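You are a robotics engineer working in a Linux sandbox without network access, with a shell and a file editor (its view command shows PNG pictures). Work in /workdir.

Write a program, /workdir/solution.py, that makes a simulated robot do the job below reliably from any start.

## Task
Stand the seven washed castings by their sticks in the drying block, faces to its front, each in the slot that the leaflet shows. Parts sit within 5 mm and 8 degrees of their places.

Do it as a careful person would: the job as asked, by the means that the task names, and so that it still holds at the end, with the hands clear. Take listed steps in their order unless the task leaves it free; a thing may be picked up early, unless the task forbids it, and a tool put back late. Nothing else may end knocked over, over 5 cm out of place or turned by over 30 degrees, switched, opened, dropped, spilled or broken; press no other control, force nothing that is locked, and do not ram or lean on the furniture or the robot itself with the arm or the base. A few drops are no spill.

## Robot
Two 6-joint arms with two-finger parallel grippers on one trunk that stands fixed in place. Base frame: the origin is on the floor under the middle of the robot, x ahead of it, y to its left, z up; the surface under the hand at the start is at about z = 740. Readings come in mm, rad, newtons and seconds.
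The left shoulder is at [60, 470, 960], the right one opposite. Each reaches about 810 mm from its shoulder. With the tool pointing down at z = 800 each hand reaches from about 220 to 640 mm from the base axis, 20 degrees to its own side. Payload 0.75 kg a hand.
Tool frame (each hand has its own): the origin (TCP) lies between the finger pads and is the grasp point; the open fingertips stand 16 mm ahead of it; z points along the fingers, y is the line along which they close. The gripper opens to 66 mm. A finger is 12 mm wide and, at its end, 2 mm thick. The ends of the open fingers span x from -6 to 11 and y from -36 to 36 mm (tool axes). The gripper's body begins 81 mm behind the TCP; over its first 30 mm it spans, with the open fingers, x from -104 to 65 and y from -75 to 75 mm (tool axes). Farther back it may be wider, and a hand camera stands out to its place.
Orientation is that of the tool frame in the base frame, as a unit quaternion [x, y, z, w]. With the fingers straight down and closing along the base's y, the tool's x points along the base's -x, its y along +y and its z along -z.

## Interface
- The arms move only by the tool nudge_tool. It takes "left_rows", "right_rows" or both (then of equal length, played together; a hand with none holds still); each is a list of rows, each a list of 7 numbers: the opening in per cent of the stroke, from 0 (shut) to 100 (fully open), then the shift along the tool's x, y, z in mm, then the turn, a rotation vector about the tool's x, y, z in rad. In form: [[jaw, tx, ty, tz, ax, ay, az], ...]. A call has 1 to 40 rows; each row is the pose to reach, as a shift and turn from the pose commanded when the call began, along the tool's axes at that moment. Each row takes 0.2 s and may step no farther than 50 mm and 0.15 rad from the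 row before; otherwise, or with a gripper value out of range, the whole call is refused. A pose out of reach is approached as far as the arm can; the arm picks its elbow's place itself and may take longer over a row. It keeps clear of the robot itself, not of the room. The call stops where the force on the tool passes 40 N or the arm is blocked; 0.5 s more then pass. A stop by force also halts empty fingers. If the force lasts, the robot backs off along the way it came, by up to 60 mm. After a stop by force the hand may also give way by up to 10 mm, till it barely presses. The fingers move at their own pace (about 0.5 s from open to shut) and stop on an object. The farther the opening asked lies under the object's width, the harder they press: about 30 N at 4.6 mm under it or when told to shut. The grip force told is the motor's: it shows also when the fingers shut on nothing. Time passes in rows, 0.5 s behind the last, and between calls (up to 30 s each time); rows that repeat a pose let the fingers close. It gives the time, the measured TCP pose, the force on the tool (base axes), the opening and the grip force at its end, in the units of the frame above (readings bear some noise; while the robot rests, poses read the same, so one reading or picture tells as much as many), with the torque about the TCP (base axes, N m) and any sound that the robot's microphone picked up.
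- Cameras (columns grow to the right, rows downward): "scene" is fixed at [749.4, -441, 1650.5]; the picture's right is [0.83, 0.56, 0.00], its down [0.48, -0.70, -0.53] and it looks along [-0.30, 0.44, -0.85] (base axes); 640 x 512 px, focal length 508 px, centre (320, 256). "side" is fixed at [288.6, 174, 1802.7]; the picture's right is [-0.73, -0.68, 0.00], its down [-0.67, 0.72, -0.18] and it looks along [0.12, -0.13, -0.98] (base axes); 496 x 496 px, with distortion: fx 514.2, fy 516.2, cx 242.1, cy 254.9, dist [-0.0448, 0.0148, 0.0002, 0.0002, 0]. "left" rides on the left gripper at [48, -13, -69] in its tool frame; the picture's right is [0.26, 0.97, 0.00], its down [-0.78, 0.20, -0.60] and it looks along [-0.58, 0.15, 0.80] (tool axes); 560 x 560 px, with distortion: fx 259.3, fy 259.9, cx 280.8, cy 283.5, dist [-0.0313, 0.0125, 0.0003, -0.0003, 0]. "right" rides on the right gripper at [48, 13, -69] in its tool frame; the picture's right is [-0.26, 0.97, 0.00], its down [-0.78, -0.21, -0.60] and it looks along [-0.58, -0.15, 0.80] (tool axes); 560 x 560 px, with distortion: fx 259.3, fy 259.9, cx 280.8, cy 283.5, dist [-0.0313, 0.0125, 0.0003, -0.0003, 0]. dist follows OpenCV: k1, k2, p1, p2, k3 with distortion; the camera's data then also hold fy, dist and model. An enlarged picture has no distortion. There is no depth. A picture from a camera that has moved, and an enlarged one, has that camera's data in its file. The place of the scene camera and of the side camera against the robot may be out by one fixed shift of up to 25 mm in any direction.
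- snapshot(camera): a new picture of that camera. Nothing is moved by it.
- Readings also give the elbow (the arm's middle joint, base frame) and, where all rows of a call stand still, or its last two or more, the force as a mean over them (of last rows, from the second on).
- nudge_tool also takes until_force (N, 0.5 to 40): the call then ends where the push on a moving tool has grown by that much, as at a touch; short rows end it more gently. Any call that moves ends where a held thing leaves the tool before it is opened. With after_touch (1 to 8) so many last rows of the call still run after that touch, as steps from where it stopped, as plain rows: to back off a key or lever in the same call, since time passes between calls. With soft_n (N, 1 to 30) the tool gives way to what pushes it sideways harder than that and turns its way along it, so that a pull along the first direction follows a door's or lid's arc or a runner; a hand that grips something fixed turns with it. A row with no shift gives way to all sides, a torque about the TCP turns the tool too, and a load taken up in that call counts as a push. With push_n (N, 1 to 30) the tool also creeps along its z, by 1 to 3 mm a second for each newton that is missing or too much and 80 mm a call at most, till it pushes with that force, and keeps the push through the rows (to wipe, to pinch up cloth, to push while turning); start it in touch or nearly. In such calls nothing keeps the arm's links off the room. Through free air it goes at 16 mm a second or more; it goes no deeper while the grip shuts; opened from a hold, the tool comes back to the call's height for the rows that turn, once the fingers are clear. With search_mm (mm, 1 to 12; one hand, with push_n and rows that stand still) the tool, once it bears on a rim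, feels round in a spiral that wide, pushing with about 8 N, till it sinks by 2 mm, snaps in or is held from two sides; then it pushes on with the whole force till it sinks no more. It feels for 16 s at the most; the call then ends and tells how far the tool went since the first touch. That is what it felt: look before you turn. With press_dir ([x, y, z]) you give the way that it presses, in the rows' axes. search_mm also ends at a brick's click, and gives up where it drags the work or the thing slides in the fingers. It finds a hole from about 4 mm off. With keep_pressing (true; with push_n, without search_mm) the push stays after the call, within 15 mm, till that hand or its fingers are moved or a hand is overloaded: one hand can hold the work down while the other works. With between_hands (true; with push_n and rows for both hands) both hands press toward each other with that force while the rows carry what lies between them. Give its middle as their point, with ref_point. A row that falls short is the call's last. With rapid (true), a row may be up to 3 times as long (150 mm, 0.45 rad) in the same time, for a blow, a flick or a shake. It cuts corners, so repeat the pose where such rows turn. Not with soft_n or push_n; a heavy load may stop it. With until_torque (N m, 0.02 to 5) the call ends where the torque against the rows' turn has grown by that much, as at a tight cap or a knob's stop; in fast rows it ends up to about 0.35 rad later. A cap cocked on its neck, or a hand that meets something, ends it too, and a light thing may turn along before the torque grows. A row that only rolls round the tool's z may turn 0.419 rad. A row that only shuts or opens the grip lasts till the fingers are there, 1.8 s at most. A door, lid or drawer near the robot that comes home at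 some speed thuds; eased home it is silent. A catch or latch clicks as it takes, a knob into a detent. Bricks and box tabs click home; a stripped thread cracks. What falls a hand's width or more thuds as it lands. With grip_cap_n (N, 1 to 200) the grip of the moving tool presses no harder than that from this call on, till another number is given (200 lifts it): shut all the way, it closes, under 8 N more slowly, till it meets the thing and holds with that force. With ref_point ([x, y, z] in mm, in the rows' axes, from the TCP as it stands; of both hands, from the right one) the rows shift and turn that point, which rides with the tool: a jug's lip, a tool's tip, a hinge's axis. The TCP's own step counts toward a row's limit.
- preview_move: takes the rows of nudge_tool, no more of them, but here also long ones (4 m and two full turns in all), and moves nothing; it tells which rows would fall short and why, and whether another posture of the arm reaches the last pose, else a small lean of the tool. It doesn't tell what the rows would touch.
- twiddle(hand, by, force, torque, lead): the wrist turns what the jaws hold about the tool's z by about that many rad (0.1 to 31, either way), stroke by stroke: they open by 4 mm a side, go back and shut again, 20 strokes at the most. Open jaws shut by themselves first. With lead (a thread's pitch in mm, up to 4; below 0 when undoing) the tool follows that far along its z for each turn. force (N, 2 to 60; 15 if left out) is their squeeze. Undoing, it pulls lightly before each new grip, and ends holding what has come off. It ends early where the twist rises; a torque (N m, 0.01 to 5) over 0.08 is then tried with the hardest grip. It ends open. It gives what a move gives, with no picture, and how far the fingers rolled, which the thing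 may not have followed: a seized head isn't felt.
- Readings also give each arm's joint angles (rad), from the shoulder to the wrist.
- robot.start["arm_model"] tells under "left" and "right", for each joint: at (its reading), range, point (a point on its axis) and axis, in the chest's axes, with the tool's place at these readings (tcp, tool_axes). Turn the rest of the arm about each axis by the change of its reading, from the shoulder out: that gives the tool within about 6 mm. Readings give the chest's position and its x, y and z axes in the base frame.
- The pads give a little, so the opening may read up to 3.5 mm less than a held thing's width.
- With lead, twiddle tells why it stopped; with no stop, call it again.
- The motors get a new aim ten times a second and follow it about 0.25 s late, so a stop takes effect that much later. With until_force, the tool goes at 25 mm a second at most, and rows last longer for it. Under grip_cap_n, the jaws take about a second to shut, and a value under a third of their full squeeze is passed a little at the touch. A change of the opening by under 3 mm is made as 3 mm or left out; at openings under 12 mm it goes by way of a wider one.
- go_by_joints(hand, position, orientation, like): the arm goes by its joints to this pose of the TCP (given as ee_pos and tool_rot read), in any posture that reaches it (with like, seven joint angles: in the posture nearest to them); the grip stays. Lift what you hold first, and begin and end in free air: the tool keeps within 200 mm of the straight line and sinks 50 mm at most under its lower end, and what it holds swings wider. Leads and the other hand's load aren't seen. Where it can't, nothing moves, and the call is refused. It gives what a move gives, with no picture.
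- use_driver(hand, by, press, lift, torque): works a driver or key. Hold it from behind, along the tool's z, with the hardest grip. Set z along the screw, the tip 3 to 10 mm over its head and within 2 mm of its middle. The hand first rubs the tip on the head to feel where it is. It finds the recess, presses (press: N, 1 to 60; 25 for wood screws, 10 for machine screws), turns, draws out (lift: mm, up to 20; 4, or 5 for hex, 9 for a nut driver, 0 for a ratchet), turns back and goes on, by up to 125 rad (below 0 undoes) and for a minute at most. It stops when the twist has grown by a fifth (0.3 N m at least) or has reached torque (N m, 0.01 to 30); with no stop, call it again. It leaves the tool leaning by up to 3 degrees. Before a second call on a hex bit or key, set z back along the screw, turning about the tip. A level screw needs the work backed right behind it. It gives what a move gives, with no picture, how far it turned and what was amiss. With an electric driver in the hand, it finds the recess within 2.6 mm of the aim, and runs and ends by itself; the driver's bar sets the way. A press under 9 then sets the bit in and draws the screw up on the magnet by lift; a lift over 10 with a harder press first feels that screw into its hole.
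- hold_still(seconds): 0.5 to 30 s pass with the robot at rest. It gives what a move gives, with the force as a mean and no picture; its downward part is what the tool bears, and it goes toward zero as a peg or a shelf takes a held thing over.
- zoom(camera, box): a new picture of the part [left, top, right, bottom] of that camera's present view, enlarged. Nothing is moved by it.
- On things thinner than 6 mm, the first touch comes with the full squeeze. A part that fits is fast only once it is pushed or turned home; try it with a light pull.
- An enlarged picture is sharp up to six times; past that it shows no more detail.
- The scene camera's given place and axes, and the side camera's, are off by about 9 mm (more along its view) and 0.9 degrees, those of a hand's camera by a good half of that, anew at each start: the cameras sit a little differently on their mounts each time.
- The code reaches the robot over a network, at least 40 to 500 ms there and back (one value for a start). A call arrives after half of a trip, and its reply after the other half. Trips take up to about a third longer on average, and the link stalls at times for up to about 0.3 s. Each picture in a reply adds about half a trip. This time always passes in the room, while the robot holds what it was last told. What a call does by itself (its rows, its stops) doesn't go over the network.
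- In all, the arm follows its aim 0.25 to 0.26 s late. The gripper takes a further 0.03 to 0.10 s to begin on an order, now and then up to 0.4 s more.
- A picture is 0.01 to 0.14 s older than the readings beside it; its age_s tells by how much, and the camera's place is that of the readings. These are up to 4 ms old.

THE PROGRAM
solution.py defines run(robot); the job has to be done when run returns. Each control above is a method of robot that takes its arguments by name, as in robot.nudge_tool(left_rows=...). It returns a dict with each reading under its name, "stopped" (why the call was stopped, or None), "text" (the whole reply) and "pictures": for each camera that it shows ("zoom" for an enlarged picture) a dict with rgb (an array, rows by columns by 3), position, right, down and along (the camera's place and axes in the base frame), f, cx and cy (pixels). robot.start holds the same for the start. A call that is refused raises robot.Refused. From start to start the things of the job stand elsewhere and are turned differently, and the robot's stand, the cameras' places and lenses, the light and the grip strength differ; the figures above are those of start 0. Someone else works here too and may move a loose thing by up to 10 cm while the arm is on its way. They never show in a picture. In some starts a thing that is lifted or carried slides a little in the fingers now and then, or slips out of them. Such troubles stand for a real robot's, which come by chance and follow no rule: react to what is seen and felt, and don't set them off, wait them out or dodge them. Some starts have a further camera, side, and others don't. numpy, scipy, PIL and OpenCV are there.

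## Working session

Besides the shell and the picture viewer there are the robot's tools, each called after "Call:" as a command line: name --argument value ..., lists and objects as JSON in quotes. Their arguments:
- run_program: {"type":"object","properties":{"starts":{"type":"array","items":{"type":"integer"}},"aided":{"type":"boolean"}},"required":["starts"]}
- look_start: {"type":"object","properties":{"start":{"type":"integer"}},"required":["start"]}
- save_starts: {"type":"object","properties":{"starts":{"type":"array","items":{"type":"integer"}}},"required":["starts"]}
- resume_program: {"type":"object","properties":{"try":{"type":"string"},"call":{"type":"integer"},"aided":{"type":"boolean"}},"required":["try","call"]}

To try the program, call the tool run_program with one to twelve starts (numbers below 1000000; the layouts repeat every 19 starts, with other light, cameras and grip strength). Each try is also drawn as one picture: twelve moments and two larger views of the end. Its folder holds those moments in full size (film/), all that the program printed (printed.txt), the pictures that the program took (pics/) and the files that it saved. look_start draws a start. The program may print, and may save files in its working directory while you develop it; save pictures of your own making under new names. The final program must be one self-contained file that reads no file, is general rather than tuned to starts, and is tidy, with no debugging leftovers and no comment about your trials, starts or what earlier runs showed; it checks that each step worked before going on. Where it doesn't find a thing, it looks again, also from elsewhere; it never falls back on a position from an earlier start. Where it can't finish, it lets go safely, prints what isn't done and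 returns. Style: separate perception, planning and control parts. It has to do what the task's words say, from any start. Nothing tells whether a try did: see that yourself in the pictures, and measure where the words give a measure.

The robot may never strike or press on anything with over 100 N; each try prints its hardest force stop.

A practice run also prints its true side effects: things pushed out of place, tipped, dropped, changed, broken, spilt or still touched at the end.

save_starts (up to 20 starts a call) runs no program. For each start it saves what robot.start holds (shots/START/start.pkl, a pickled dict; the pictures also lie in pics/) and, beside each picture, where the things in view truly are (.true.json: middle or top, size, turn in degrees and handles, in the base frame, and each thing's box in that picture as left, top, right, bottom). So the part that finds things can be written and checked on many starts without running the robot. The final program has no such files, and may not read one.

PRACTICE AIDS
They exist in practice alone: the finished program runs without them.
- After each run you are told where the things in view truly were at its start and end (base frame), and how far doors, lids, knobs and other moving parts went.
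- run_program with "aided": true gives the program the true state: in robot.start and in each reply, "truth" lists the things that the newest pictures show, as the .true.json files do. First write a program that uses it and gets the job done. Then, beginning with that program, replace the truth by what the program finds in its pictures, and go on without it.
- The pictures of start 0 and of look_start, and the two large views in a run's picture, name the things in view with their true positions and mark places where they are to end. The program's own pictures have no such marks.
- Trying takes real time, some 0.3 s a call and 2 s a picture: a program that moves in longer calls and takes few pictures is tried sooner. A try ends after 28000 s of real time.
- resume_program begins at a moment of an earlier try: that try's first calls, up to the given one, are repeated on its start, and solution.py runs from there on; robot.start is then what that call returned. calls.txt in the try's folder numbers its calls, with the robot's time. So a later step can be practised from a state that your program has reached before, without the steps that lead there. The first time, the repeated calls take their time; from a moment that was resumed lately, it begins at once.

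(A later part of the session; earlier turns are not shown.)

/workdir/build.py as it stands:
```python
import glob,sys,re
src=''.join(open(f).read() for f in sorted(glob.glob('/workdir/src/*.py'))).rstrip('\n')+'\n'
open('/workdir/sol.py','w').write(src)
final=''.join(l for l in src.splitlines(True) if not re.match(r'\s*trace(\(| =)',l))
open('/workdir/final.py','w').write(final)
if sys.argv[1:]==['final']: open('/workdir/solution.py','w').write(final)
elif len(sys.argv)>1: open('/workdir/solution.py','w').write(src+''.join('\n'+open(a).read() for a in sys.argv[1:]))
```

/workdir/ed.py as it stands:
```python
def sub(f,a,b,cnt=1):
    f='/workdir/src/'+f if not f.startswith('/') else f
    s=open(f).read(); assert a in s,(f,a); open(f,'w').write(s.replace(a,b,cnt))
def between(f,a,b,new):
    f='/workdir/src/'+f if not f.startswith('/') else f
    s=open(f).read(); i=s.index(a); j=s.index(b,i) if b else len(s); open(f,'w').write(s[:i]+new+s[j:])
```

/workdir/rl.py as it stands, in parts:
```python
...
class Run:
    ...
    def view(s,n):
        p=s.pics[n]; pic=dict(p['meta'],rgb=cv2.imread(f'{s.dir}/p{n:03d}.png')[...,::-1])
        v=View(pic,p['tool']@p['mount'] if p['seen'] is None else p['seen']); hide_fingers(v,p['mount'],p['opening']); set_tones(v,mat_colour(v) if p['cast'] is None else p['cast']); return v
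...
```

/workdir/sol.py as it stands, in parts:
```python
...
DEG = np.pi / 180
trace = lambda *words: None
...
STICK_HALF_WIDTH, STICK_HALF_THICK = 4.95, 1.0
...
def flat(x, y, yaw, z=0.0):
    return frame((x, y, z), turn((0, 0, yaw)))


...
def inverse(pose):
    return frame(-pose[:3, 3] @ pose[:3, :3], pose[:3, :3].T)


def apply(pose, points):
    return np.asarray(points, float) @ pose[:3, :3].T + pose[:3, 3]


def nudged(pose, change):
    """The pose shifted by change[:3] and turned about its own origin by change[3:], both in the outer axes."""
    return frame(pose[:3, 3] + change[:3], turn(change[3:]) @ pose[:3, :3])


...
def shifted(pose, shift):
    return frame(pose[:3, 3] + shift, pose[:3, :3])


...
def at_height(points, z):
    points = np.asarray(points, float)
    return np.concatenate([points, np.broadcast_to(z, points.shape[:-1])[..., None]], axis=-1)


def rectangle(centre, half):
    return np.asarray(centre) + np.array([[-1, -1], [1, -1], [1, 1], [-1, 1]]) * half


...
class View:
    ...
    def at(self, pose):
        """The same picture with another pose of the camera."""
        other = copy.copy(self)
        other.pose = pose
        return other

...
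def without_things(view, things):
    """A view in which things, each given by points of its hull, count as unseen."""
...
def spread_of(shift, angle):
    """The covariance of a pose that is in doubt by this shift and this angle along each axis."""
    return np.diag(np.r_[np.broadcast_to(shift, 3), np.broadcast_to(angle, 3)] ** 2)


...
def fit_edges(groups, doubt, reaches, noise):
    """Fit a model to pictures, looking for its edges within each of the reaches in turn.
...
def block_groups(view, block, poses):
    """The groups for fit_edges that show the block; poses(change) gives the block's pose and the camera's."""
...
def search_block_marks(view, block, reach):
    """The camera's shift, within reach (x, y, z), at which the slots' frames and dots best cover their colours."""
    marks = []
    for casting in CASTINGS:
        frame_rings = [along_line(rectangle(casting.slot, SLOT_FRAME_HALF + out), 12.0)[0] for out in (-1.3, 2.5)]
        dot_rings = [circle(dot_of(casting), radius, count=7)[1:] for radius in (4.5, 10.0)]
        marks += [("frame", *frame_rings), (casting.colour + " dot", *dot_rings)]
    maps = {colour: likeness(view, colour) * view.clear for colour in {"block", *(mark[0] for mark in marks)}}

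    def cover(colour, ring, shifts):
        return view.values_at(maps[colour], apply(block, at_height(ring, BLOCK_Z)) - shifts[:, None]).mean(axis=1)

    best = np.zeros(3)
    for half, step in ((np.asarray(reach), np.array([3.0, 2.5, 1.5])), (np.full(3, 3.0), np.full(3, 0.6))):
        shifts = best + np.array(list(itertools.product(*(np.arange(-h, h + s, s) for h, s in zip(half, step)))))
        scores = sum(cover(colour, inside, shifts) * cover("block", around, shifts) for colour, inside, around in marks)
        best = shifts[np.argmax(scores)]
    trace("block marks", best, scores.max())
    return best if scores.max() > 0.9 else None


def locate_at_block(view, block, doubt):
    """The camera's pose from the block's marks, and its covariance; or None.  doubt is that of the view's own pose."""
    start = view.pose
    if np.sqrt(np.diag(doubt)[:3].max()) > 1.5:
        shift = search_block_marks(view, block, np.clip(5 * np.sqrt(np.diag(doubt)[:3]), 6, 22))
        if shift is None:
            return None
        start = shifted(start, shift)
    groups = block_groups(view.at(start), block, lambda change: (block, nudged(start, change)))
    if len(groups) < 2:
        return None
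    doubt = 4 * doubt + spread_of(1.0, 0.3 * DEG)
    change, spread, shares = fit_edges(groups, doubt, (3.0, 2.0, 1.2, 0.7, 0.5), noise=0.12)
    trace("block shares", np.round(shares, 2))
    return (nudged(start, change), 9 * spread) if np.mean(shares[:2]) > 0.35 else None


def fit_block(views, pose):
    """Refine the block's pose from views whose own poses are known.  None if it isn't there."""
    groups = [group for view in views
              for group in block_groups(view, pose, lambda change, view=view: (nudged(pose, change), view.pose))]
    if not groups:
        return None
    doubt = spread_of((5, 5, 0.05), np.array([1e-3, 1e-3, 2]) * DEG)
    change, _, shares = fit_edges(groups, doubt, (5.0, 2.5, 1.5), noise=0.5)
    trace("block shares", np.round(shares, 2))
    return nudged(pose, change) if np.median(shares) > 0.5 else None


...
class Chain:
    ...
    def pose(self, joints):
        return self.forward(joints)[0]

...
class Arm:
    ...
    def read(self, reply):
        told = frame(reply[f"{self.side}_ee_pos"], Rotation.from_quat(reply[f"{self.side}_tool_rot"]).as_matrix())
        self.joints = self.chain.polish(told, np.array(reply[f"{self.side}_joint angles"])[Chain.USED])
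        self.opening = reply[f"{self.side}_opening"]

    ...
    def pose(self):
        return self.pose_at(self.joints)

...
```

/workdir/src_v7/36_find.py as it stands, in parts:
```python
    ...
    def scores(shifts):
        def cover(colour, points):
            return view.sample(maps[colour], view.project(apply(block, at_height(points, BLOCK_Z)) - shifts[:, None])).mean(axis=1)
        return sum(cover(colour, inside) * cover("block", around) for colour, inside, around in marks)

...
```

View /workdir/v/a.png

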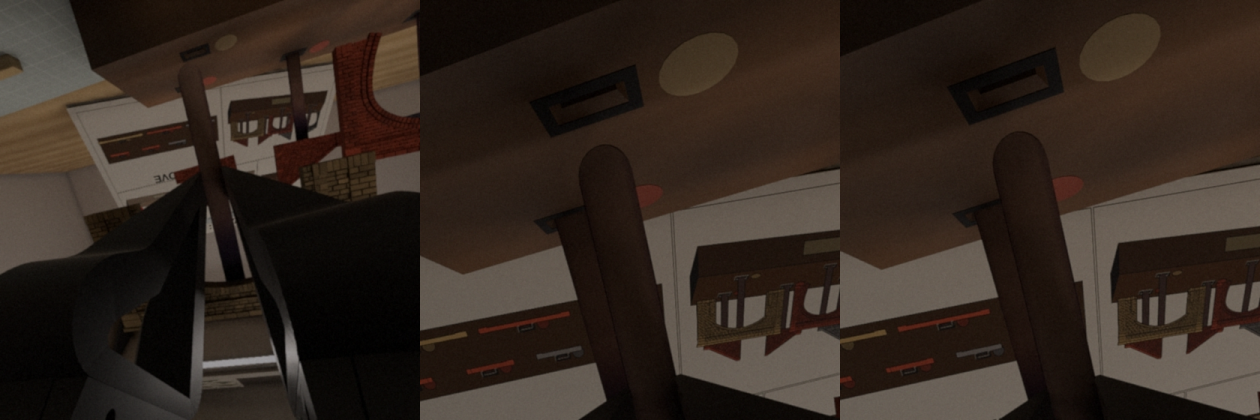

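```bash
cd /workdir && sed -n '/^def mat_colour/,$p;/^def tones/,/^$/p' src/30_view.py | head -70; grep -h "^block marks" runs/02[5789]_*/log.txt | awk '{print $NF}' | sort -n | awk '{a[NR]=$1} END{print NR; for(i=1;i<=NR;i+=int(NR/25)) printf "%.2f ",a[i]; print ""}'; for d in runs/02[5789]_*; do echo -n "${d#runs/*start}:$(grep '^block marks' $d/log.txt | awk '{print $NF}' | sort -n | head -1 | cut -c1-4) "; done
```

```text
def tones(rgb, white):
    """Brightness, red-green and yellow-blue tone of each pixel, as logarithms against the mat's grey."""
    red, green, blue = np.moveaxis(np.log((rgb + 6) / (white + 6)), -1, 0)
    return np.stack([(red + green + blue) / 3, red - green, green - blue], axis=-1).astype(np.float32)

def mat_colour(view):
    """The mat is the coolest of the bright things in a picture of the board."""
    pixels = cv2.GaussianBlur(view.rgb, (0, 0), 2)[view.clear > 0.99]
    level = pixels.mean(axis=1)
    pixels = pixels[level > 0.7 * np.percentile(level, 90)]
    warmth = np.log(pixels[:, 0] / np.maximum(pixels[:, 2], 1))
    return np.median(pixels[warmth < np.percentile(warmth, 3) + 0.04], axis=0)


def set_tones(view, cast):
    """Give a view its tones.  cast is the mat's colour in this camera, whose exposure changes with each picture."""
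    smooth = cv2.GaussianBlur(view.rgb, (0, 0), 1.0)
    tone = tones(smooth, cast)
    levels = tone[..., 0][(np.hypot(tone[..., 1], tone[..., 2]) < 0.05) & (view.clear > 0.99)]
    if len(levels) < 3000:
        levels = tone[..., 0][view.clear > 0.99] + 0.15
    view.tone = tones(smooth, cast * np.exp(np.percentile(levels, 70)))


def likeness(view, colour):
    """How well each pixel has this colour, from 0 to 1."""
    middle, stray = np.float32(COLOURS[colour])
    return 1 / (1 + (((view.tone - middle) / stray) ** 2).sum(axis=-1) ** 2)


def tint(view, colour):
    """How far each pixel's tone has gone from grey (0) towards this colour (1), whatever its brightness."""
    tone = np.float32(COLOURS[colour][0][1:])
    return view.tone[..., 1:] @ tone / (tone @ tone)


621
0.47 0.64 0.93 1.17 1.30 1.41 1.49 1.58 1.62 1.67 1.71 1.76 1.80 1.87 1.91 2.08 2.19 2.28 2.40 2.55 2.76 2.97 3.30 3.64 4.02 4.32 
103:1.04 120:0.92 121: 122:1.18 123:1.11 124:1.20 125:1.15 126:1.39 127:1.48 128:1.28 129:1.12 130:1.66 131:0.98 132:1.50 133:0.92 133:0.97 134:1.30 135:1.22 136:1.63 137:1.14 138:1.46 139:1.32 140:1.44 141:0.91 142:1.30 143:1.70 148:1.37 144:1.39 145:1.29 146:0.46 147:1.31 149:1.44 150:1.44 151:1.04 152:1.18 153:1.34 157:1.25 164:1.47 167:1.35 
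```

```bash
cd /workdir && cp sol.py sol_v10.py && cp -r src src_v10 && cat > /tmp/e.py <<'E'
from ed import *
f='36_find.py'
sub(f,'''    trace("block marks", best, scores.max())
    return best if scores.max() > 0.9 else None
''','''    trace("block marks", best, scores.max())
    return best
''')
between(f,'def locate_at_block(','def fit_block(','''def locate_at_block(view, block, doubt):
    """The camera's pose from the block's marks, and its covariance; or None.  doubt is that of the view's own pose."""
    def fit(start):
        groups = block_groups(view.at(start), block, lambda change: (block, nudged(start, change)))
        if len(groups) < 2:
            return 0.0, None
        change, spread, shares = fit_edges(groups, 4 * doubt + spread_of(1.0, 0.3 * DEG), (3.0, 2.0, 1.2, 0.7, 0.5),
                                           noise=0.12)
        trace("block shares", np.round(shares, 2))
        return np.mean(shares[:2]), (nudged(start, change), 9 * spread)

    shift = search_block_marks(view, block, np.clip(5 * np.sqrt(np.diag(doubt)[:3]), 6, 22))
    share, found = max(fit(shifted(view.pose, shift)), fit(view.pose), key=lambda rated: rated[0])
    trace("keep", "share", share)
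    return found if share > 0.45 else None


''')
E
PYTHONPATH=.:$PYTHONPATH python /tmp/e.py && python build.py dev.py && cat > t36.py <<'E'
# block fix: shares for true and displaced blocks
from rl import *
import sys,glob,re
from multiprocessing import Pool
def work(name):
    R=Run(name); rng=np.random.default_rng(0); out=[]; got=[]
    sol.trace=lambda *w: got.append(w[2]) if w[:2]==('keep','share') else None
    L=open(R.dir+'/log.txt').read().split('\n'); block=flat(68,0,0); k=0; held=None
    keeps=[(i,e[2]) for i,e in enumerate(R.log) if e[0]=='keep' and e[1]=='held']; at={e[1]:i for i,e in enumerate(R.log) if e[0]=='picture'}
    for i,l in enumerate(L):
        if l.startswith('scene'): block=flat(*map(float,re.match(r'scene \[(.*?)\]',l)[1].split()),0)
        if l.startswith('  [p'): n=int(l[4:7])
        if l.startswith('block marks'):
            k+=1
            if name.endswith('146') and n>135: break
            if k%int(sys.argv[1]) and not name.endswith('146'): continue
            p=R.pics[n]; v=R.view(n); seen=v.pose; v=v.at(p['tool']@p['mount']); held=[h for j,h in keeps if j<at[n]][-1]
            v=without_things(v,[apply(p['tool']@held,at_height(rectangle((35,0),(36,STICK_HALF_WIDTH+1)),0.0))])
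            f=locate_at_block(v,block,p['doubt']); s=got[-1]
            d=None if f is None or p['seen'] is None else np.linalg.norm(apply(f[0]@inverse(p['mount'])@held,(0,0,0))-apply(seen@inverse(p['mount'])@held,(0,0,0)))
            a=rng.uniform(0,7); r=rng.uniform(30,100); locate_at_block(v,flat(68+r*np.cos(a)*0.5,r*np.sin(a),rng.normal(0,0.1)),p['doubt'])
            out.append((name,n,p['meta']['f']>300,s,d,got[-1],(round(r*np.cos(a)*.5),round(r*np.sin(a)))))
    return out
if __name__=='__main__':
    with Pool() as p: O=sum(p.map(work,[d[5:] for d in sorted(glob.glob('runs/02[5789]_*'))],1),[])
    for close in (False,True):
        o=[x for x in O if x[2]==close]; q=(0,1,5,25,50,95,99,100)
        print(len(o),'true',np.percentile([x[3] for x in o],q),'moved',np.percentile([x[5] for x in o],q),'diff',np.percentile([x[4] for x in o if x[4] is not None],q))
    print([(x[0][9:],x[1],round(x[3],2)) for x in O if x[3]<0.6 or x[0].endswith('146') and x[1]>80])
    print([(x[0][9:],x[1],round(x[5],2),x[6]) for x in O if x[5]>0.45])
    print([(x[0][9:],x[1],round(x[4],2)) for x in O if x[4] and x[4]>0.6])
E
time python t36.py 1 2>&1 | sed 's/np.float64//g'
```

```text
284 true [0.61 0.66 0.72 0.77 0.89 0.99 1.   1.  ] moved [0.02 0.04 0.07 0.12 0.16 0.73 0.98 1.  ] diff [0.01 0.01 0.03 0.06 0.1  0.35 0.61 0.72]
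287 true [0.84 0.88 0.94 0.96 1.   1.   1.   1.  ] moved [0.   0.   0.03 0.14 0.24 1.   1.   1.  ] diff [0.01 0.01 0.02 0.06 0.09 0.31 0.53 0.62]
[('146', 82, (0.72)), ('146', 83, (0.88)), ('146', 84, (0.88)), ('146', 85, (0.88)), ('146', 106, (0.61)), ('146', 107, (0.88)), ('146', 108, (0.91)), ('146', 109, (0.88)), ('146', 130, (0.61)), ('146', 131, (0.88)), ('146', 132, (0.88)), ('146', 133, (0.88))]
[('103', 25, (1.0), (43, 10)), ('103', 49, (1.0), (15, 85)), ('103', 91, (0.81), (-15, 51)), ('120', 25, (0.91), (43, 10)), ('120', 39, (0.98), (-18, -72)), ('120', 40, (0.63), (42, 23)), ('120', 54, (0.53), (16, -9)), ('120', 78, (0.6), (25, 59)), ('120', 195, (0.56), (-28, 42)), ('122', 76, (1.0), (15, 85)), ('122', 84, (0.49), (-15, 51)), ('123', 25, (0.91), (43, 10)), ('123', 33, (0.46), (-18, -72)), ('123', 35, (0.97), (16, -9)), ('123', 178, (0.46), (-5, 91)), ('124', 41, (0.6), (42, 23)), ('124', 156, (0.85), (-45, -24)), ('125', 33, (0.45), (-18, -72)), ('125', 34, (0.47), (42, 23)), ('125', 49, (1.0), (15, 85)), ('126', 25, (0.66), (43, 10)), ('126', 55, (1.0), (15, 85)), ('126', 143, (0.53), (-5, 91)), ('127', 70, (1.0), (15, 85)), ('128', 39, (0.98), (-18, -72)), ('128', 40, (0.68), (42, 23)), ('128', 63, (1.0), (15, 85)), ('129', 61, (0.94), (16, -9)), ('129', 75, (0.87), (15, 85)), ('129', 135, (0.99), (-45, -24)), ('130', 25, (1.0), (43, 10)), ('130', 49, (1.0), (15, 85)), ('130', 57, (0.73), (-15, 51)), ('131', 75, (1.0), (42, 23)), ('131', 105, (1.0), (15, 85)), ('132', 43, (1.0), (15, 85)), ('132', 91, (0.79), (-28, 42)), ('133', 152, (1.0), (15, 85)), ('133', 66, (0.56), (42, 23)), ('133', 101, (1.0), (15, 85)), ('134', 34, (0.49), (42, 23)), ('134', 49, (1.0), (15, 85)), ('135', 69, (0.98), (15, 85)), ('136', 65, (1.0), (43, 10)), ('136', 116, (0.87), (16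, -9)), ('136', 130, (0.47), (15, 85)), ('136', 153, (0.86), (-15, 51)), ('137', 76, (1.0), (15, 85)), ('137', 84, (0.64), (-15, 51)), ('138', 33, (0.47), (-18, -72)), ('138', 76, (1.0), (15, 85)), ('139', 39, (0.87), (-18, -72)), ('139', 40, (0.7), (42, 23)), ('139', 161, (0.7), (-28, 42)), ('140', 39, (0.96), (-18, -72)), ('140', 40, (0.66), (42, 23)), ('141', 25, (1.0), (43, 10)), ('141', 49, (1.0), (15, 85)), ('141', 57, (1.0), (-15, 51)), ('142', 80, (1.0), (-15, 51)), ('142', 138, (0.47), (23, -2)), ('143', 61, (0.75), (43, 10)), ('143', 112, (1.0), (15, 85)), ('143', 177, (0.47), (33, 43)), ('148', 57, (0.67), (-18, -72)), ('148', 58, (1.0), (42, 23)), ('148', 75, (1.0), (15, 85)), ('144', 25, (1.0), (43, 10)), ('144', 49, (1.0), (15, 85)), ('144', 57, (0.84), (-15, 51)), ('145', 72, (1.0), (43, 10)), ('145', 123, (1.0), (15, 85)), ('146', 49, (0.98), (15, 85)), ('146', 130, (0.64), (-14, 29)), ('146', 132, (0.47), (-21, 13)), ('147', 25, (1.0), (43, 10)), ('147', 39, (0.98), (-18, -72)), ('147', 40, (0.72), (42, 23)), ('149', 25, (1.0), (43, 10)), ('149', 49, (1.0), (15, 85)), ('149', 57, (0.88), (-15, 51)), ('150', 49, (1.0), (15, 85)), ('150', 57, (0.77), (-15, 51)), ('151', 84, (1.0), (15, 85)), ('151', 118, (0.6), (-15, 51)), ('152', 45, (0.56), (-18, -72)), ('152', 46, (0.61), (42, 23)), ('152', 61, (1.0), (15, 85)), ('153', 25, (0.84), (43, 10)), ('153', 49, (1.0), (15, 85)), ('157', 49, (1.0), (15, 85)), ('164', 31, (0.82), (43, 10)), ('164', 61, (1.0), (15, 85)), ('167', 51, (0.71), (-18, -72)), ('167', 52, (0.64), (42, 23)), ('167', 82, (1.0), (15, 85))]
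[('103', 109, (0.63)), ('103', 133, (0.72)), ('103', 134, (0.62)), ('144', 95, (0.61)), ('144', 104, (0.62))]
real	2m18.686s
user	4m29.712s
sys	0m1.444s
```

```bash
cd /workdir; cat src/36_find.py; cat t36.py
```

```text
# ---- the castings that lie on the board ----

MAP_STEP = 2.0


def top_map(views, colours, z, half):
    """A map of the plane at height z, this far to all sides of the board's middle.

    For each colour it has +1 where the views show that colour, -1 where they don't, and 0 where none looks.
    """
    cells = np.moveaxis(np.mgrid[:int(2 * half[0] / MAP_STEP), :int(2 * half[1] / MAP_STEP)], 0, -1)
    points = at_height(MAP_STEP * cells - half, z)
    total, weights = np.zeros(points.shape[:2] + (len(colours),)), np.full(points.shape[:2], 1e-3)
    for view in views:
        weight = view.sees(points) * unit(view.pose[:3, 3] - points)[..., 2] ** 4
        maps = np.stack([likeness(view, colour) for colour in colours], axis=-1)
        total += weight[..., None] * (2 * view.values_at(maps, points) - 1)
        weights += weight
    return np.float32(total / weights[..., None])


def stencil(patches, channels, yaw):
    """A pattern that rewards each patch's colour within it and punishes that colour just around it."""
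    turned = [np.asarray(outline) @ turn((0, 0, yaw))[:2, :2].T / MAP_STEP for _, outline, _ in patches]
    corner = np.floor(np.vstack(turned).min(axis=0)) - 5
    size = np.int32(np.vstack(turned).max(axis=0) - corner + 6)
    pattern = np.zeros((*size, channels), np.float32)
    for (channel, _, weight), outline in zip(patches, turned):
        fine = cv2.fillPoly(np.zeros(4 * size, np.float32), [np.int32(4 * (outline - corner)[:, ::-1] + 2)], 1)
        inside = cv2.resize(fine, tuple(size[::-1]), interpolation=cv2.INTER_AREA)
        around = cv2.dilate(inside, np.ones((7, 7))) - cv2.dilate(inside, np.ones((2, 2)))
        pattern[..., channel] += weight / 2 * (inside / inside.sum() - around / around.sum())
    return pattern, corner


def best_match(views, patches, z, half, yaws):
    """How well (up to 1) patches of (colour, outline, weight) match the views at best, and at which level pose."""
    colours = sorted({colour for colour, _, _ in patches})
    patches = [(colours.index(colour), outline, weight) for colour, outline, weight in patches]
    extent = half + np.linalg.norm(np.vstack([outline for _, outline, _ in patches]), axis=1).max() + 16
    ground = top_map(views, colours, z, extent)
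    best = (-1.0, None)
    for yaw in yaws:
        pattern, corner = stencil(patches, len(colours), yaw)
        scores = cv2.matchTemplate(ground, pattern, cv2.TM_CCORR)
        places = MAP_STEP * (np.moveaxis(np.indices(scores.shape), 0, -1) - corner) - extent
        scores[(np.abs(places) > half).any(axis=-1)] = -1
        cell = np.unravel_index(np.argmax(scores), scores.shape)
        if scores[cell] > best[0]:
            best = (scores[cell], flat(*places[cell], yaw))
    return best


def match_casting(views, casting, yaws):
    """How well a casting, face up on or beside the board, matches the views at best, and where."""
    patches = [(casting.colour, casting.outline, 0.55), ("stick", stick_outline(STICK_CLEAN), 0.35),
               ("wash", rectangle((casting.stick_top - 9, 0), (8, STICK_HALF_WIDTH)), 0.1)]
    score, pose = best_match(views, patches, RAIL_Z + 3, BOARD_HALF + (110, 80), yaws)
    trace("match", casting.name, round(score, 2), pose[:2, 3], round(yaw_of(pose) / DEG))
    return score, resting(casting, pose, -3)


def find_castings(views, castings):
    """The poses of those of these castings that the views show lying, the surest taken first."""
    found = {}
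    for yaws, least in ((np.arange(-24, 25, 4), 0.58), (np.arange(0, 360, 5), 0.42)):
        matches = {}
        while len(found) < len(castings):
            for casting in set(castings) - set(found) - set(matches):
                matches[casting] = match_casting(views, casting, yaws * DEG)
            casting = max(matches, key=lambda casting: matches[casting][0])
            score, pose = matches.pop(casting)
            if score < least:
                break
            found[casting] = pose
            hulls = [apply(pose, at_height(casting.outline, FACE_Z)),
                     apply(pose, at_height(stick_outline(casting.stick_top), 0.0))]
            views = [without_things(view, hulls) for view in views]
            matches = {other: match for other, match in matches.items()
                       if np.linalg.norm(match[1][:2, 3] - pose[:2, 3]) > 60}
    return found


def fit_lying(view, casting, pose, reaches):
    """Fit a lying casting's outline and its stick's to a view.  Gives its pose and the shares of both that fit."""
    def model(points, ways):
        return lambda change: (apply(moved_about(pose, 50, change), points), ways @ pose[:3, :3].T, view.pose)

    eye = view.eye_in(pose)
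    groups = [(view, tint(view, casting.colour), 0.3, model(*casting_silhouette(casting, 3.0, 0.8, eye))),
              (view, view.tone * np.float32([0.15, 1, 1]), 0.07, model(*stick_silhouette(STICK_CLEAN - 4, eye)))]
    freedom = 0.03 if tilt_of(pose) < 0.2 * DEG and abs(pose[2, 3] - RAIL_Z) < 2 else 1.5
    doubt = spread_of((4, 4, freedom), np.array([freedom, freedom, 4]) * DEG)
    change, _, shares = fit_edges(groups, doubt, reaches, noise=(0.6, 0.15))
    return moved_about(pose, 50, change), np.array(shares)


def fit_casting(view, casting, pose, lying):
    """Refine a lying casting's pose, trying each way in which it may rest, also on others.  None if it isn't there."""
    for reaches in ((7.0, 3.5, 2.0), (3.0, 1.5, 0.8, 0.6)):
        starts = []
        for under, shift in itertools.product(((), lying), (0, -5, 5)):
            start = resting(casting, pose, shift, under)
            if all(np.linalg.norm(difference(start, other)[3:]) > 2 * DEG for other in starts):
                starts.append(start)
        fits = [fit_lying(view, casting, start, reaches) for start in starts]
        pose, shares = max(fits, key=lambda fit: fit[1] @ (0.3, 1) - 0.15 * (tilt_of(fit[0]) > 3 * DEG))
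    trace("fit casting", pose[:3, 3].round(1), (turn_vector(pose[:3, :3]) / DEG).round(1), [np.round(f[1], 2) for f in fits])
    return pose if shares[1] > 0.45 else None


def lies_face_down(view, casting, pose):
    """Whether the stick's washed end, which is stuck to the casting's back, shows on top of it."""
    patch = apply(pose, edges_of(rectangle((casting.stick_top + 7, 0), (3.0, 1.5)), FACE_Z, 1.0)[0])
    return view.sees(patch).all() and np.median(view.values_at(tint(view, "wash"), patch)) > 0.8


# ---- the block ----

def block_groups(view, block, poses):
    """The groups for fit_edges that show the block; poses(change) gives the block's pose and the camera's."""
    top = BLOCK_Z + MARK_THICKNESS
    frames = joined(silhouette(rectangle(casting.slot, SLOT_FRAME_HALF), BLOCK_Z, top, 1.2, 0.8, view.eye_in(block))
                    for casting in CASTINGS)
    dots = joined(edges_of(circle(dot_of(casting), DOT_RADIUS / np.cos(np.pi / 28), count=29), top, 9.0, closed=False)
                  for casting in CASTINGS)
    rim = edges_of(rectangle((0, 0), BLOCK_HALF), BLOCK_Z, 5.0, 3.0)

    def model(points, ways):
        shown = view.sees(apply(block, points))

        def edges(change):
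            pose, camera = poses(change)
            return apply(pose, points[shown]), ways[shown] @ pose[:3, :3].T, camera
        return edges if shown.sum() > 8 else None

    groups = [(view, -view.rgb[..., 0], 10, model(*frames)),
              (view, view.rgb, 15, model(*dots)),
              (view, view.rgb, 15, model(*rim))]
    return [group for group in groups if group[3] is not None]


def search_block_marks(view, block, reach):
    """The camera's shift, within reach (x, y, z), at which the slots' frames and dots best cover their colours."""
    marks = []
    for casting in CASTINGS:
        frame_rings = [along_line(rectangle(casting.slot, SLOT_FRAME_HALF + out), 12.0)[0] for out in (-1.3, 2.5)]
        dot_rings = [circle(dot_of(casting), radius, count=7)[1:] for radius in (4.5, 10.0)]
        marks += [("frame", *frame_rings), (casting.colour + " dot", *dot_rings)]
    maps = {colour: likeness(view, colour) * view.clear for colour in {"block", *(mark[0] for mark in marks)}}

    def cover(colour, ring, shifts):
        return view.values_at(maps[colour], apply(block, at_height(ring, BLOCK_Z)) - shifts[:, None]).mean(axis=1)

    best = np.zeros(3)
    for half, step in ((np.asarray(reach), np.array([3.0, 2.5, 1.5])), (np.full(3, 3.0), np.full(3, 0.6))):
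        shifts = best + np.array(list(itertools.product(*(np.arange(-h, h + s, s) for h, s in zip(half, step)))))
        scores = sum(cover(colour, inside, shifts) * cover("block", around, shifts) for colour, inside, around in marks)
        best = shifts[np.argmax(scores)]
    trace("block marks", best, scores.max())
    return best


def locate_at_block(view, block, doubt):
    """The camera's pose from the block's marks, and its covariance; or None.  doubt is that of the view's own pose."""
    def fit(start):
        groups = block_groups(view.at(start), block, lambda change: (block, nudged(start, change)))
        if len(groups) < 2:
            return 0.0, None
        change, spread, shares = fit_edges(groups, 4 * doubt + spread_of(1.0, 0.3 * DEG), (3.0, 2.0, 1.2, 0.7, 0.5),
                                           noise=0.12)
        trace("block shares", np.round(shares, 2))
        return np.mean(shares[:2]), (nudged(start, change), 9 * spread)

    shift = search_block_marks(view, block, np.clip(5 * np.sqrt(np.diag(doubt)[:3]), 6, 22))
    share, found = max(fit(shifted(view.pose, shift)), fit(view.pose), key=lambda rated: rated[0])
    trace("keep", "share", share)
    return found if share > 0.45 else None


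def fit_block(views, pose):
    """Refine the block's pose from views whose own poses are known.  None if it isn't there."""
    groups = [group for view in views
              for group in block_groups(view, pose, lambda change, view=view: (nudged(pose, change), view.pose))]
    if not groups:
        return None
    doubt = spread_of((5, 5, 0.05), np.array([1e-3, 1e-3, 2]) * DEG)
    change, _, shares = fit_edges(groups, doubt, (5.0, 2.5, 1.5), noise=0.5)
    trace("block shares", np.round(shares, 2))
    return nudged(pose, change) if np.median(shares) > 0.5 else None


def find_block(views):
    """The block's pose, wherever on the board it stands, or None."""
    patches = [("block", rectangle((0, 0), BLOCK_HALF), 0.6)]
    patches += [("block", rectangle(casting.slot, SLOT_FRAME_HALF), -0.03) for casting in CASTINGS]
    patches += [("brick", circle(dot_of(casting), DOT_RADIUS), 0.06)
                for casting in CASTINGS if casting.colour == "brick"]
    score, pose = best_match(views, patches, BLOCK_Z, np.array([200, 300]), np.arange(-20, 21, 2) * DEG)
    trace("match block", score)
    return fit_block(views, pose) if score > 0.08 else None


# block fix: shares for true and displaced blocks
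from rl import *
import sys,glob,re
from multiprocessing import Pool
def work(name):
    R=Run(name); rng=np.random.default_rng(0); out=[]; got=[]
    sol.trace=lambda *w: got.append(w[2]) if w[:2]==('keep','share') else None
    L=open(R.dir+'/log.txt').read().split('\n'); block=flat(68,0,0); k=0; held=None
    keeps=[(i,e[2]) for i,e in enumerate(R.log) if e[0]=='keep' and e[1]=='held']; at={e[1]:i for i,e in enumerate(R.log) if e[0]=='picture'}
    for i,l in enumerate(L):
        if l.startswith('scene'): block=flat(*map(float,re.match(r'scene \[(.*?)\]',l)[1].split()),0)
        if l.startswith('  [p'): n=int(l[4:7])
        if l.startswith('block marks'):
            k+=1
            if name.endswith('146') and n>135: break
            if k%int(sys.argv[1]) and not name.endswith('146'): continue
            p=R.pics[n]; v=R.view(n); seen=v.pose; v=v.at(p['tool']@p['mount']); held=[h for j,h in keeps if j<at[n]][-1]
            v=without_things(v,[apply(p['tool']@held,at_height(rectangle((35,0),(36,STICK_HALF_WIDTH+1)),0.0))])
            f=locate_at_block(v,block,p['doubt']); s=got[-1]
            d=None if f is None or p['seen'] is None else np.linalg.norm(apply(f[0]@inverse(p['mount'])@held,(0,0,0))-apply(seen@inverse(p['mount'])@held,(0,0,0)))
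            a=rng.uniform(0,7); r=rng.uniform(30,100); locate_at_block(v,flat(68+r*np.cos(a)*0.5,r*np.sin(a),rng.normal(0,0.1)),p['doubt'])
            out.append((name,n,p['meta']['f']>300,s,d,got[-1],(round(r*np.cos(a)*.5),round(r*np.sin(a)))))
    return out
if __name__=='__main__':
    with Pool() as p: O=sum(p.map(work,[d[5:] for d in sorted(glob.glob('runs/02[5789]_*'))],1),[])
    for close in (False,True):
        o=[x for x in O if x[2]==close]; q=(0,1,5,25,50,95,99,100)
        print(len(o),'true',np.percentile([x[3] for x in o],q),'moved',np.percentile([x[5] for x in o],q),'diff',np.percentile([x[4] for x in o if x[4] is not None],q))
    print([(x[0][9:],x[1],round(x[3],2)) for x in O if x[3]<0.6 or x[0].endswith('146') and x[1]>80])
    print([(x[0][9:],x[1],round(x[5],2),x[6]) for x in O if x[5]>0.45])
    print([(x[0][9:],x[1],round(x[4],2)) for x in O if x[4] and x[4]>0.6])
```

```bash
cd /workdir; cat src/70_job.py
```

```text
# ======================================================================================================
# The job
# ======================================================================================================

# The parts of a hand camera's picture that show the fingers, and the mat ahead of them.
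FINGER_BOX, MAT_BOX = [120, 110, 440, 430], [130, 0, 430, 300]
# Where a hand stands (see own_side) to see its fingers, to find the board, and while it waits.
FINGER_LOOKS = ((360, 380, 970, -20), (370, 240, 950, 5), (400, 320, 980, -10), (340, 440, 960, -25))
BOARD_LOOKS = ((370, 240, 950, 5), (400, 330, 950, 5), (350, 160, 950, 0), (420, 240, 970, 15))
PARKED = (340, 400, 970, 0)
# The lines (x, z, lean) along which the hands look the board over.
SURVEY_LINES = ((-50, 940, 5), (-90, 950, 20), (-10, 970, 8))
# The openings between which the fingers hold a stick by its edges.
EDGE_GRIP = (7.0, 11.5)
# How far behind a slot's middle the tip is aimed, attempt after attempt: the camera tells its distance least well.
SLOT_AIMS = (0.5, -1.1, 0.5, 1.9)
# How often a casting is taken, and how often the board is searched for it, before it is given up.
MOST_TURNS, MOST_SEARCHES = 16, 3


def report(trouble):
    print(f"Trouble: {trouble}")


class Job:
    """The steps of the job.  Each checks its outcome, and raises Trouble if it didn't work."""

    def __init__(self, robot):
        self.arms = [Arm(robot, side) for side in ("left", "right")]
        self.scene = Scene(None, {})
        self.survey_lines = itertools.cycle(SURVEY_LINES)
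        self.stalls = dict.fromkeys(CASTINGS, 0)

    # ---- getting to know the arms and the board ----

    def prepare(self):
        """Find each camera's place on its hand, and each arm's place at the board."""
        for arm in self.arms:
            arm.jump(arm.own_side(*FINGER_LOOKS[0]))
        for arm in self.arms:
            self.find_camera(arm)
            self.find_board(arm)
            self.park(arm)

    @staticmethod
    def find_camera(arm):
        for spot in FINGER_LOOKS:
            arm.follow([arm.chain.solve(arm.own_side(*spot))], 30)
            views = []
            for opening in (44, FULL_OPENING):
                arm.set_jaws(opening)
                views.append(View(arm.picture(FINGER_BOX), arm.told_mount))
            mount = locate_mount(views, (44 - JAW_LAG, FULL_OPENING))
            if mount is not None:
                trace("mount", mount[:3, 3])
                arm.mount = mount
                return
            trace("EVENT no mount")
        raise Trouble(f"the {arm.side} camera doesn't show the fingers")

    @staticmethod
    def find_board(arm):
        for spot in BOARD_LOOKS:
            arm.follow([arm.chain.solve(arm.own_side(*spot))], 30)
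            view = arm.look(MAT_BOX)
            if arm.fix_on_mat(view):
                arm.cast = mat_colour(view)
                return
            trace("EVENT no board")
        raise Trouble(f"the {arm.side} camera doesn't show the board")

    def park(self, arm):
        goal = arm.base() @ arm.own_side(*PARKED)
        if np.linalg.norm(difference(goal, arm.pose())[:3]) > 30:
            self.go(arm, goal)

    def go(self, arm, goal, *load):
        """Go to a pose by a way on which the hand, and the pieces of its load, are clear of the things."""
        if self.scene.block is None:
            arm.slide(goal, pace=30)
            return
        pieces = hand_pieces(FULL_OPENING if arm.jaws > GRIP_OPENING else GRIP_OPENING) + list(load)
        path = route(arm, goal, pieces, self.scene.obstacles)
        if path is None:
            raise Trouble(f"the {arm.side} arm finds no clear way")
        arm.follow(path, 30)

    def look_over(self, x, z, lean):
        """Views of the whole board, taken along a line."""
        views = []
        for arm in self.arms:
            arm.jaws = FULL_OPENING
            spots = [pointing((x, arm.sign * y, z), lean * DEG) for y in range(380, 79, -30)]
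            spots = [spot for spot in spots if arm.spare_reach(spot) > 10]
            for spot in spots[:1] + spots[len(spots) // 2:][:1] + spots[-1:]:
                self.go(arm, spot)
                arm.fix_on_mat(arm.look(MAT_BOX))
                views.append(arm.look())
            self.park(arm)
        return views

    def survey(self, wanted):
        """Note where the block and the castings are.  If a wanted one doesn't show, look from elsewhere too."""
        views = []
        for line in itertools.islice(self.survey_lines, len(SURVEY_LINES)):
            views += self.look_over(*line)
            scene = find_scene(views, self.scene)
            if scene is not None:
                self.scene = scene
                trace("scene", scene.block[:2, 3], sorted(map(CASTINGS.index, scene.done)), {CASTINGS.index(c): p[:3, 3].round() for c, p in scene.poses.items() if c not in scene.done})
                if all(casting in scene.poses for casting in wanted):
                    return
            trace("EVENT survey incomplete")
        if scene is None:
            raise Trouble("the drying block is nowhere to be seen")

    # ---- taking a casting ----

    def come_close(self, move):
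        """Bring the open fingers over the stick, looking on the way.  Gives whether the move can go on as planned."""
        arm, casting = move.arm, move.casting
        pose = planned = self.scene.poses[casting]
        arm.jaws = GRIP_OPENING
        self.go(arm, backed(move.tool(pose), HOVER))
        for height in (45, 14):
            arm.slide(backed(move.tool(pose), height), pace=15)
            view = arm.look()
            arm.fix_on_mat(view)
            pose = fit_casting(arm.placed(view), casting, pose, self.scene.without(casting).lying())
            if pose is None:
                raise Trouble(f"the {casting.name} isn't where it was")
            if lies_face_down(arm.placed(view), casting, pose):
                raise Trouble(f"the {casting.name} lies face down")
            self.scene = self.scene.with_pose(casting, pose)
            if not still_fits(self.scene, move, planned):
                trace("EVENT replan")
                arm.slide(backed(move.tool(planned), HOVER), pace=20)
                return False
        return True

    def take(self, move):
        """Pinch the stick and lift the casting.  For a stick that lies low, the fingertips touch the board first."""
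        arm, casting, pose = move.arm, move.casting, self.scene.poses[move.casting]
        lies_low = grip_depth(move.held(pose)) > FIRM_GRIP
        goal = raised(move.tool(pose), 2 * lies_low)

        def near_enough():
            miss = apply(arm.pose(), PAD) - apply(goal, PAD)
            trace("pick miss", miss)
            return abs(miss[0]) < 3 and abs(miss[1]) < 2 and -2.3 < miss[2] < 4.5

        arm.slide(raised(goal, 3), pace=6)
        if not (arm.home_in(raised(goal, 1), near_enough) and arm.bow_to(goal[2, 3], 1.2)):
            raise Trouble(f"the fingers don't get down to the {casting.name}'s stick")
        if lies_low:
            arm.bow(arm.pose()[2, 3] - goal[2, 3] + 5)
        arm.pinch()
        if not EDGE_GRIP[0] < arm.opening < EDGE_GRIP[1]:
            raise Trouble(f"the fingers missed the {casting.name}'s stick")
        tool = arm.pose()
        held = between_pads(inverse(tool) @ pose)
        held = fit_held(arm.look_at_stick(held), held, CLOSING_DOUBT)
        if held is None:
            raise Trouble(f"the {casting.name}'s stick isn't between the fingers")
        trace("keep", "held", held)
        arm.load, self.scene = (casting, held), self.scene.without(casting)
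        arm.slide(raised(tool, 18), pace=6)
        arm.slide(way_up(self.scene, arm, tool), pace=20)

    @staticmethod
    def hold_has_lasted(arm):
        """Whether the stick lies in the fingers as before.  If it doesn't, note roughly how it lies now."""
        casting, held = arm.load
        if not arm.holds_something():
            raise Trouble(f"the {casting.name} fell")
        flipped = arm.opening < EDGE_GRIP[0]
        found = None if flipped else fit_held(arm.look_at_stick(held), held, SWING_DOUBT)
        if unmoved(held, found):
            return True
        arm.load = casting, search_held(arm.look().at(arm.mount), casting, held, flipped) if found is None else found
        trace("EVENT moved in hand", round(gripped_at(arm.load[1]) - gripped_at(held)), round((lean_of(held) - lean_of(arm.load[1])) / DEG), round(np.arcsin(-arm.load[1][1, 2]) / DEG))
        return False

    # ---- laying it down ----

    def lay_down(self, arm, rest=None):
        """Lay the casting on the rails: at this rest if possible, else at a free one."""
        for _ in range(3):
            casting, held = arm.load
            found = way_down(self.scene, self.arms, arm, casting, held, rest)
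            if found is None:
                raise Trouble(f"there is no place to lay the {casting.name} down")
            rest, tool = found
            trace("lay down", rest[:3, 3], lean_of(held) / DEG, turn_vector((inverse(rest) @ tool @ held)[:3, :3]) / DEG, tool[:3, 3])
            load = load_piece(casting, held)
            lowest = apply(arm.pose(), load.corners)[:, 2].min()
            arm.slide(raised(arm.pose(), max(0.0, RAIL_Z + 40 - lowest)), pace=15)
            self.go(arm, backed(tool, HOVER, 0.3), load)
            if self.hold_has_lasted(arm) or held_alike(held, arm.load[1]):
                break
        arm.fix_on_mat(arm.look(MAT_BOX))
        arm.slide(raised(tool, 30), pace=12)
        arm.slide(raised(tool, 3), pace=6, touching=True)
        arm.bow_to(tool[2, 3] - 0.3, 1.0)
        arm.relax()
        arm.let_go()
        self.scene = self.scene.with_pose(casting, rest)
        finger_under_stick = abs(tool[2, 1]) > 0.3
        arm.slide(tool @ frame((0, 0, -30)) if finger_under_stick else backed(tool, 18), pace=10)
        arm.slide(backed(tool, HOVER), pace=15)

    # ---- standing it up ----

    def come_to_slot(self, arm):
        """Carry the casting to just before its slot, and find the block from there."""
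        casting, held = arm.load
        for stage in SLOT_LOOKS:
            self.go(arm, standing(self.scene.block, casting, *stage) @ inverse(held), load_piece(casting, held))
            if not self.hold_has_lasted(arm):
                raise Trouble(f"the {casting.name} has moved in the fingers")
            if arm.fix_on_block(arm.look(), self.scene.block):
                return
            trace("EVENT no block at first look")
        raise Trouble("the block isn't where it was")

    def aim_at_slot(self, arm):
        """Look at the stick over its slot, and learn where the arm is.  Gives the hold as it shows now, or None."""
        casting, held = arm.load
        marks = at_height([np.add(casting.slot, (-9, -12)), np.add(dot_of(casting), (-9, 9))], BLOCK_Z)
        shaft = apply(arm.pose() @ held, [(gripped_at(held) - 8, 0, 0)])
        view = arm.look(arm.box_around(np.vstack([apply(self.scene.block, marks), shaft])))
        found = fit_held(view.at(arm.mount), held, SWING_DOUBT)
        if not unmoved(held, found):
            raise Trouble(f"the {casting.name} has moved in the fingers")
        return found if arm.fix_on_block(view, self.scene.block) else None

    def sink(self, arm, casting, held):
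        """Put the stick's tip into the slot's mouth, and the stick down.  Gives whether it went in."""
        block, tip = self.scene.block, held[:3, 3]
        behind = SLOT_AIMS[self.stalls[casting] % len(SLOT_AIMS)]
        mouth, way = standing(block, casting, 0.0, -behind), arm.shoulder_way(tip)

        def miss():
            return apply(arm.pose(), tip) - mouth[:3, 3]

        def near_enough():
            across = (miss() - way * miss()[2] / way[2]) @ block[:3, :3]
            trace("slot miss", across[:2], round(miss()[2], 1), difference(mouth, arm.pose() @ held)[3:] / DEG)
            return abs(across[0]) < 0.6 and abs(across[1]) < 1.1 and 1 < miss()[2] < 7

        def on_course():
            return np.linalg.norm(miss()[:2]) < 5 and arm.opening > EDGE_GRIP[0]

        arm.home_in(shifted(mouth, 4 * way / way[2]) @ inverse(held), near_enough)
        arm.bow(miss()[2] + 5, tip)
        trace("bow", behind, miss())
        # An arm that is held up gives way outwards and would wedge the tip: so aim inwards, and against its straying.
        inwards, push = 1.5 * unit(way * (-1, -1, 0) * np.sign(way[2])), 5.0
        shift = inwards
        while miss()[2] > 1.5 - SLOT_DEPTH and push < 12 and on_course():
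            last = miss()[2]
            arm.press(shifted(mouth, shift + (0, 0, last - push)) @ inverse(held))
            trace("sink", push, shift[:2], miss(), difference(mouth, arm.pose() @ held)[3:] / DEG)
            if miss()[2] < last - 2.5:
                shift, push = miss() * (0.3, 0.3, 0), 6.0
            else:
                shift, push = shift - miss() * (1, 1, 0) + inwards, push + 2.5
        arm.relax()
        return miss()[2] < -0.7 * SLOT_DEPTH

    def insert(self, arm):
        """Put the stick into its slot, and see that it is the slot that it went into."""
        (casting, held), block = arm.load, self.scene.block
        for _ in range(3):
            arm.slide(*(standing(block, casting, height) @ inverse(held) for height in (18, 9)), pace=8)
            seen = self.aim_at_slot(arm)
            if seen is None:
                trace("EVENT no block at close look")
                continue
            if self.sink(arm, casting, seen):
                around = apply(standing(block, casting), [(12, -15, 0), (12, 32, 0), (50, 0, 0)])
                view = arm.look(arm.box_around(around))
                if goes_into_slot(view, block, casting, arm.pose() @ seen, gripped_at(seen) - 4):
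                    return
                break
            trace("EVENT stall")
            self.stalls[casting] += 1
            arm.slide(raised(arm.pose(), BLOCK_Z + 16 - apply(arm.pose(), held[:3, 3])[2]), pace=5, touching=True)
        raise Trouble(f"the {casting.name}'s stick doesn't go into its slot")

    def stand(self, arm):
        """Stand the casting in its slot, let go, and see that it stays."""
        casting = arm.load[0]
        self.come_to_slot(arm)
        self.insert(arm)
        arm.let_go()
        self.scene = self.scene.with_standing(casting)
        arm.slide(arm.pose() @ frame((0, 0, -30)), pace=8)
        arm.jaws = 50
        arm.slide(shifted(arm.pose(), (-25, 0, 10)), pace=15)
        if not stands_in_slot(arm.look(), self.scene.block, casting):
            self.scene = replace(self.scene, done=self.scene.done - {casting})
            raise Trouble(f"the {casting.name} doesn't seem to stand in its slot")
        arm.jaws = GRIP_OPENING

    # ---- when a step goes wrong ----

    def put_back(self, arm):
        """Take a casting to where it shows against the mat, see how it is held, and lay it down."""
        casting, held = arm.load
        any_swing = load_piece(casting, *(swung(held, angle) for angle in np.arange(0, 360, 30) * DEG))
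        spots = [pointing((-70, arm.pose()[1, 3] + arm.sign * aside, 900), 15 * DEG) for aside in range(0, 400, 25)]
        self.go(arm, next((spot for spot in spots if arm.spare_reach(spot) > 20), arm.pose()), any_swing)
        self.hold_has_lasted(arm)
        self.lay_down(arm)

    def clear(self, arm):
        """Get a hand empty and out of the way."""
        for attempts_left in (3, 2, 1, 0):
            try:
                if arm.load is None or not arm.holds_something():
                    arm.let_go(max(arm.jaws, GRIP_OPENING))
                elif not attempts_left:
                    arm.set_down(BOARD_Z + 20)
                arm.draw_back()
                if arm.load is not None:
                    self.put_back(arm)
                self.park(arm)
                return
            except MISHAPS as trouble:
                report(trouble)
        raise Trouble(f"the {arm.side} hand can't be got clear")

    # ---- the whole ----

    def carry_out(self, move):
        arm = move.arm
        trace("MOVE", CASTINGS.index(move.casting), arm.side, move.along, round(move.lean / DEG), None if move.rest is None else move.rest[:2, 3])
        for other in self.arms:
            if other is not arm:
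                self.park(other)
        if self.come_close(move):
            # Only a stick that lay level is sure to be gripped square; any other is put right on the rails first.
            square = tilt_of(self.scene.poses[move.casting]) < 3 * DEG
            self.take(move)
            if self.hold_has_lasted(arm) and square and move.rest is None and can_stand(self.scene, arm, *arm.load):
                self.stand(arm)
            else:
                self.lay_down(arm, move.rest)

    def work(self):
        """Stand the castings row by row, as the leaflet has it, and at the end look them all over once more."""
        self.prepare()
        self.survey(CASTINGS)
        turns, searches = dict.fromkeys(CASTINGS, MOST_TURNS), 0
        while left := [casting for casting in CASTINGS if casting not in self.scene.done and turns[casting] > 0]:
            due = [casting for casting in left if casting.step == left[0].step]
            move = next_move(self.scene, self.arms, due)
            if move is None and searches == MOST_SEARCHES:
                turns.update(dict.fromkeys(due, 0))
                searches = 0
            elif move is None:
                trace("EVENT no move")
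                searches += 1
                self.survey(due)
            else:
                turns[move.casting] -= 1
                try:
                    self.carry_out(move)
                except MISHAPS as trouble:
                    report(trouble)
                    self.clear(move.arm)
                    self.survey(left)
            if len(self.scene.done) == len(CASTINGS):
                self.survey(CASTINGS)

    def run(self):
        """Do as much of the job as can be done, take the hands away, and tell what is left."""
        try:
            self.work()
        except MISHAPS as trouble:
            report(trouble)
        for arm in self.arms:
            try:
                self.park(arm)
            except MISHAPS as trouble:
                report(trouble)
        left = [casting.name for casting in CASTINGS if casting not in self.scene.done]
        print(f"Not done: the {', the '.join(left)}." if left else "All seven castings stand in their slots.")


def run(robot):
    Job(robot).run()
```

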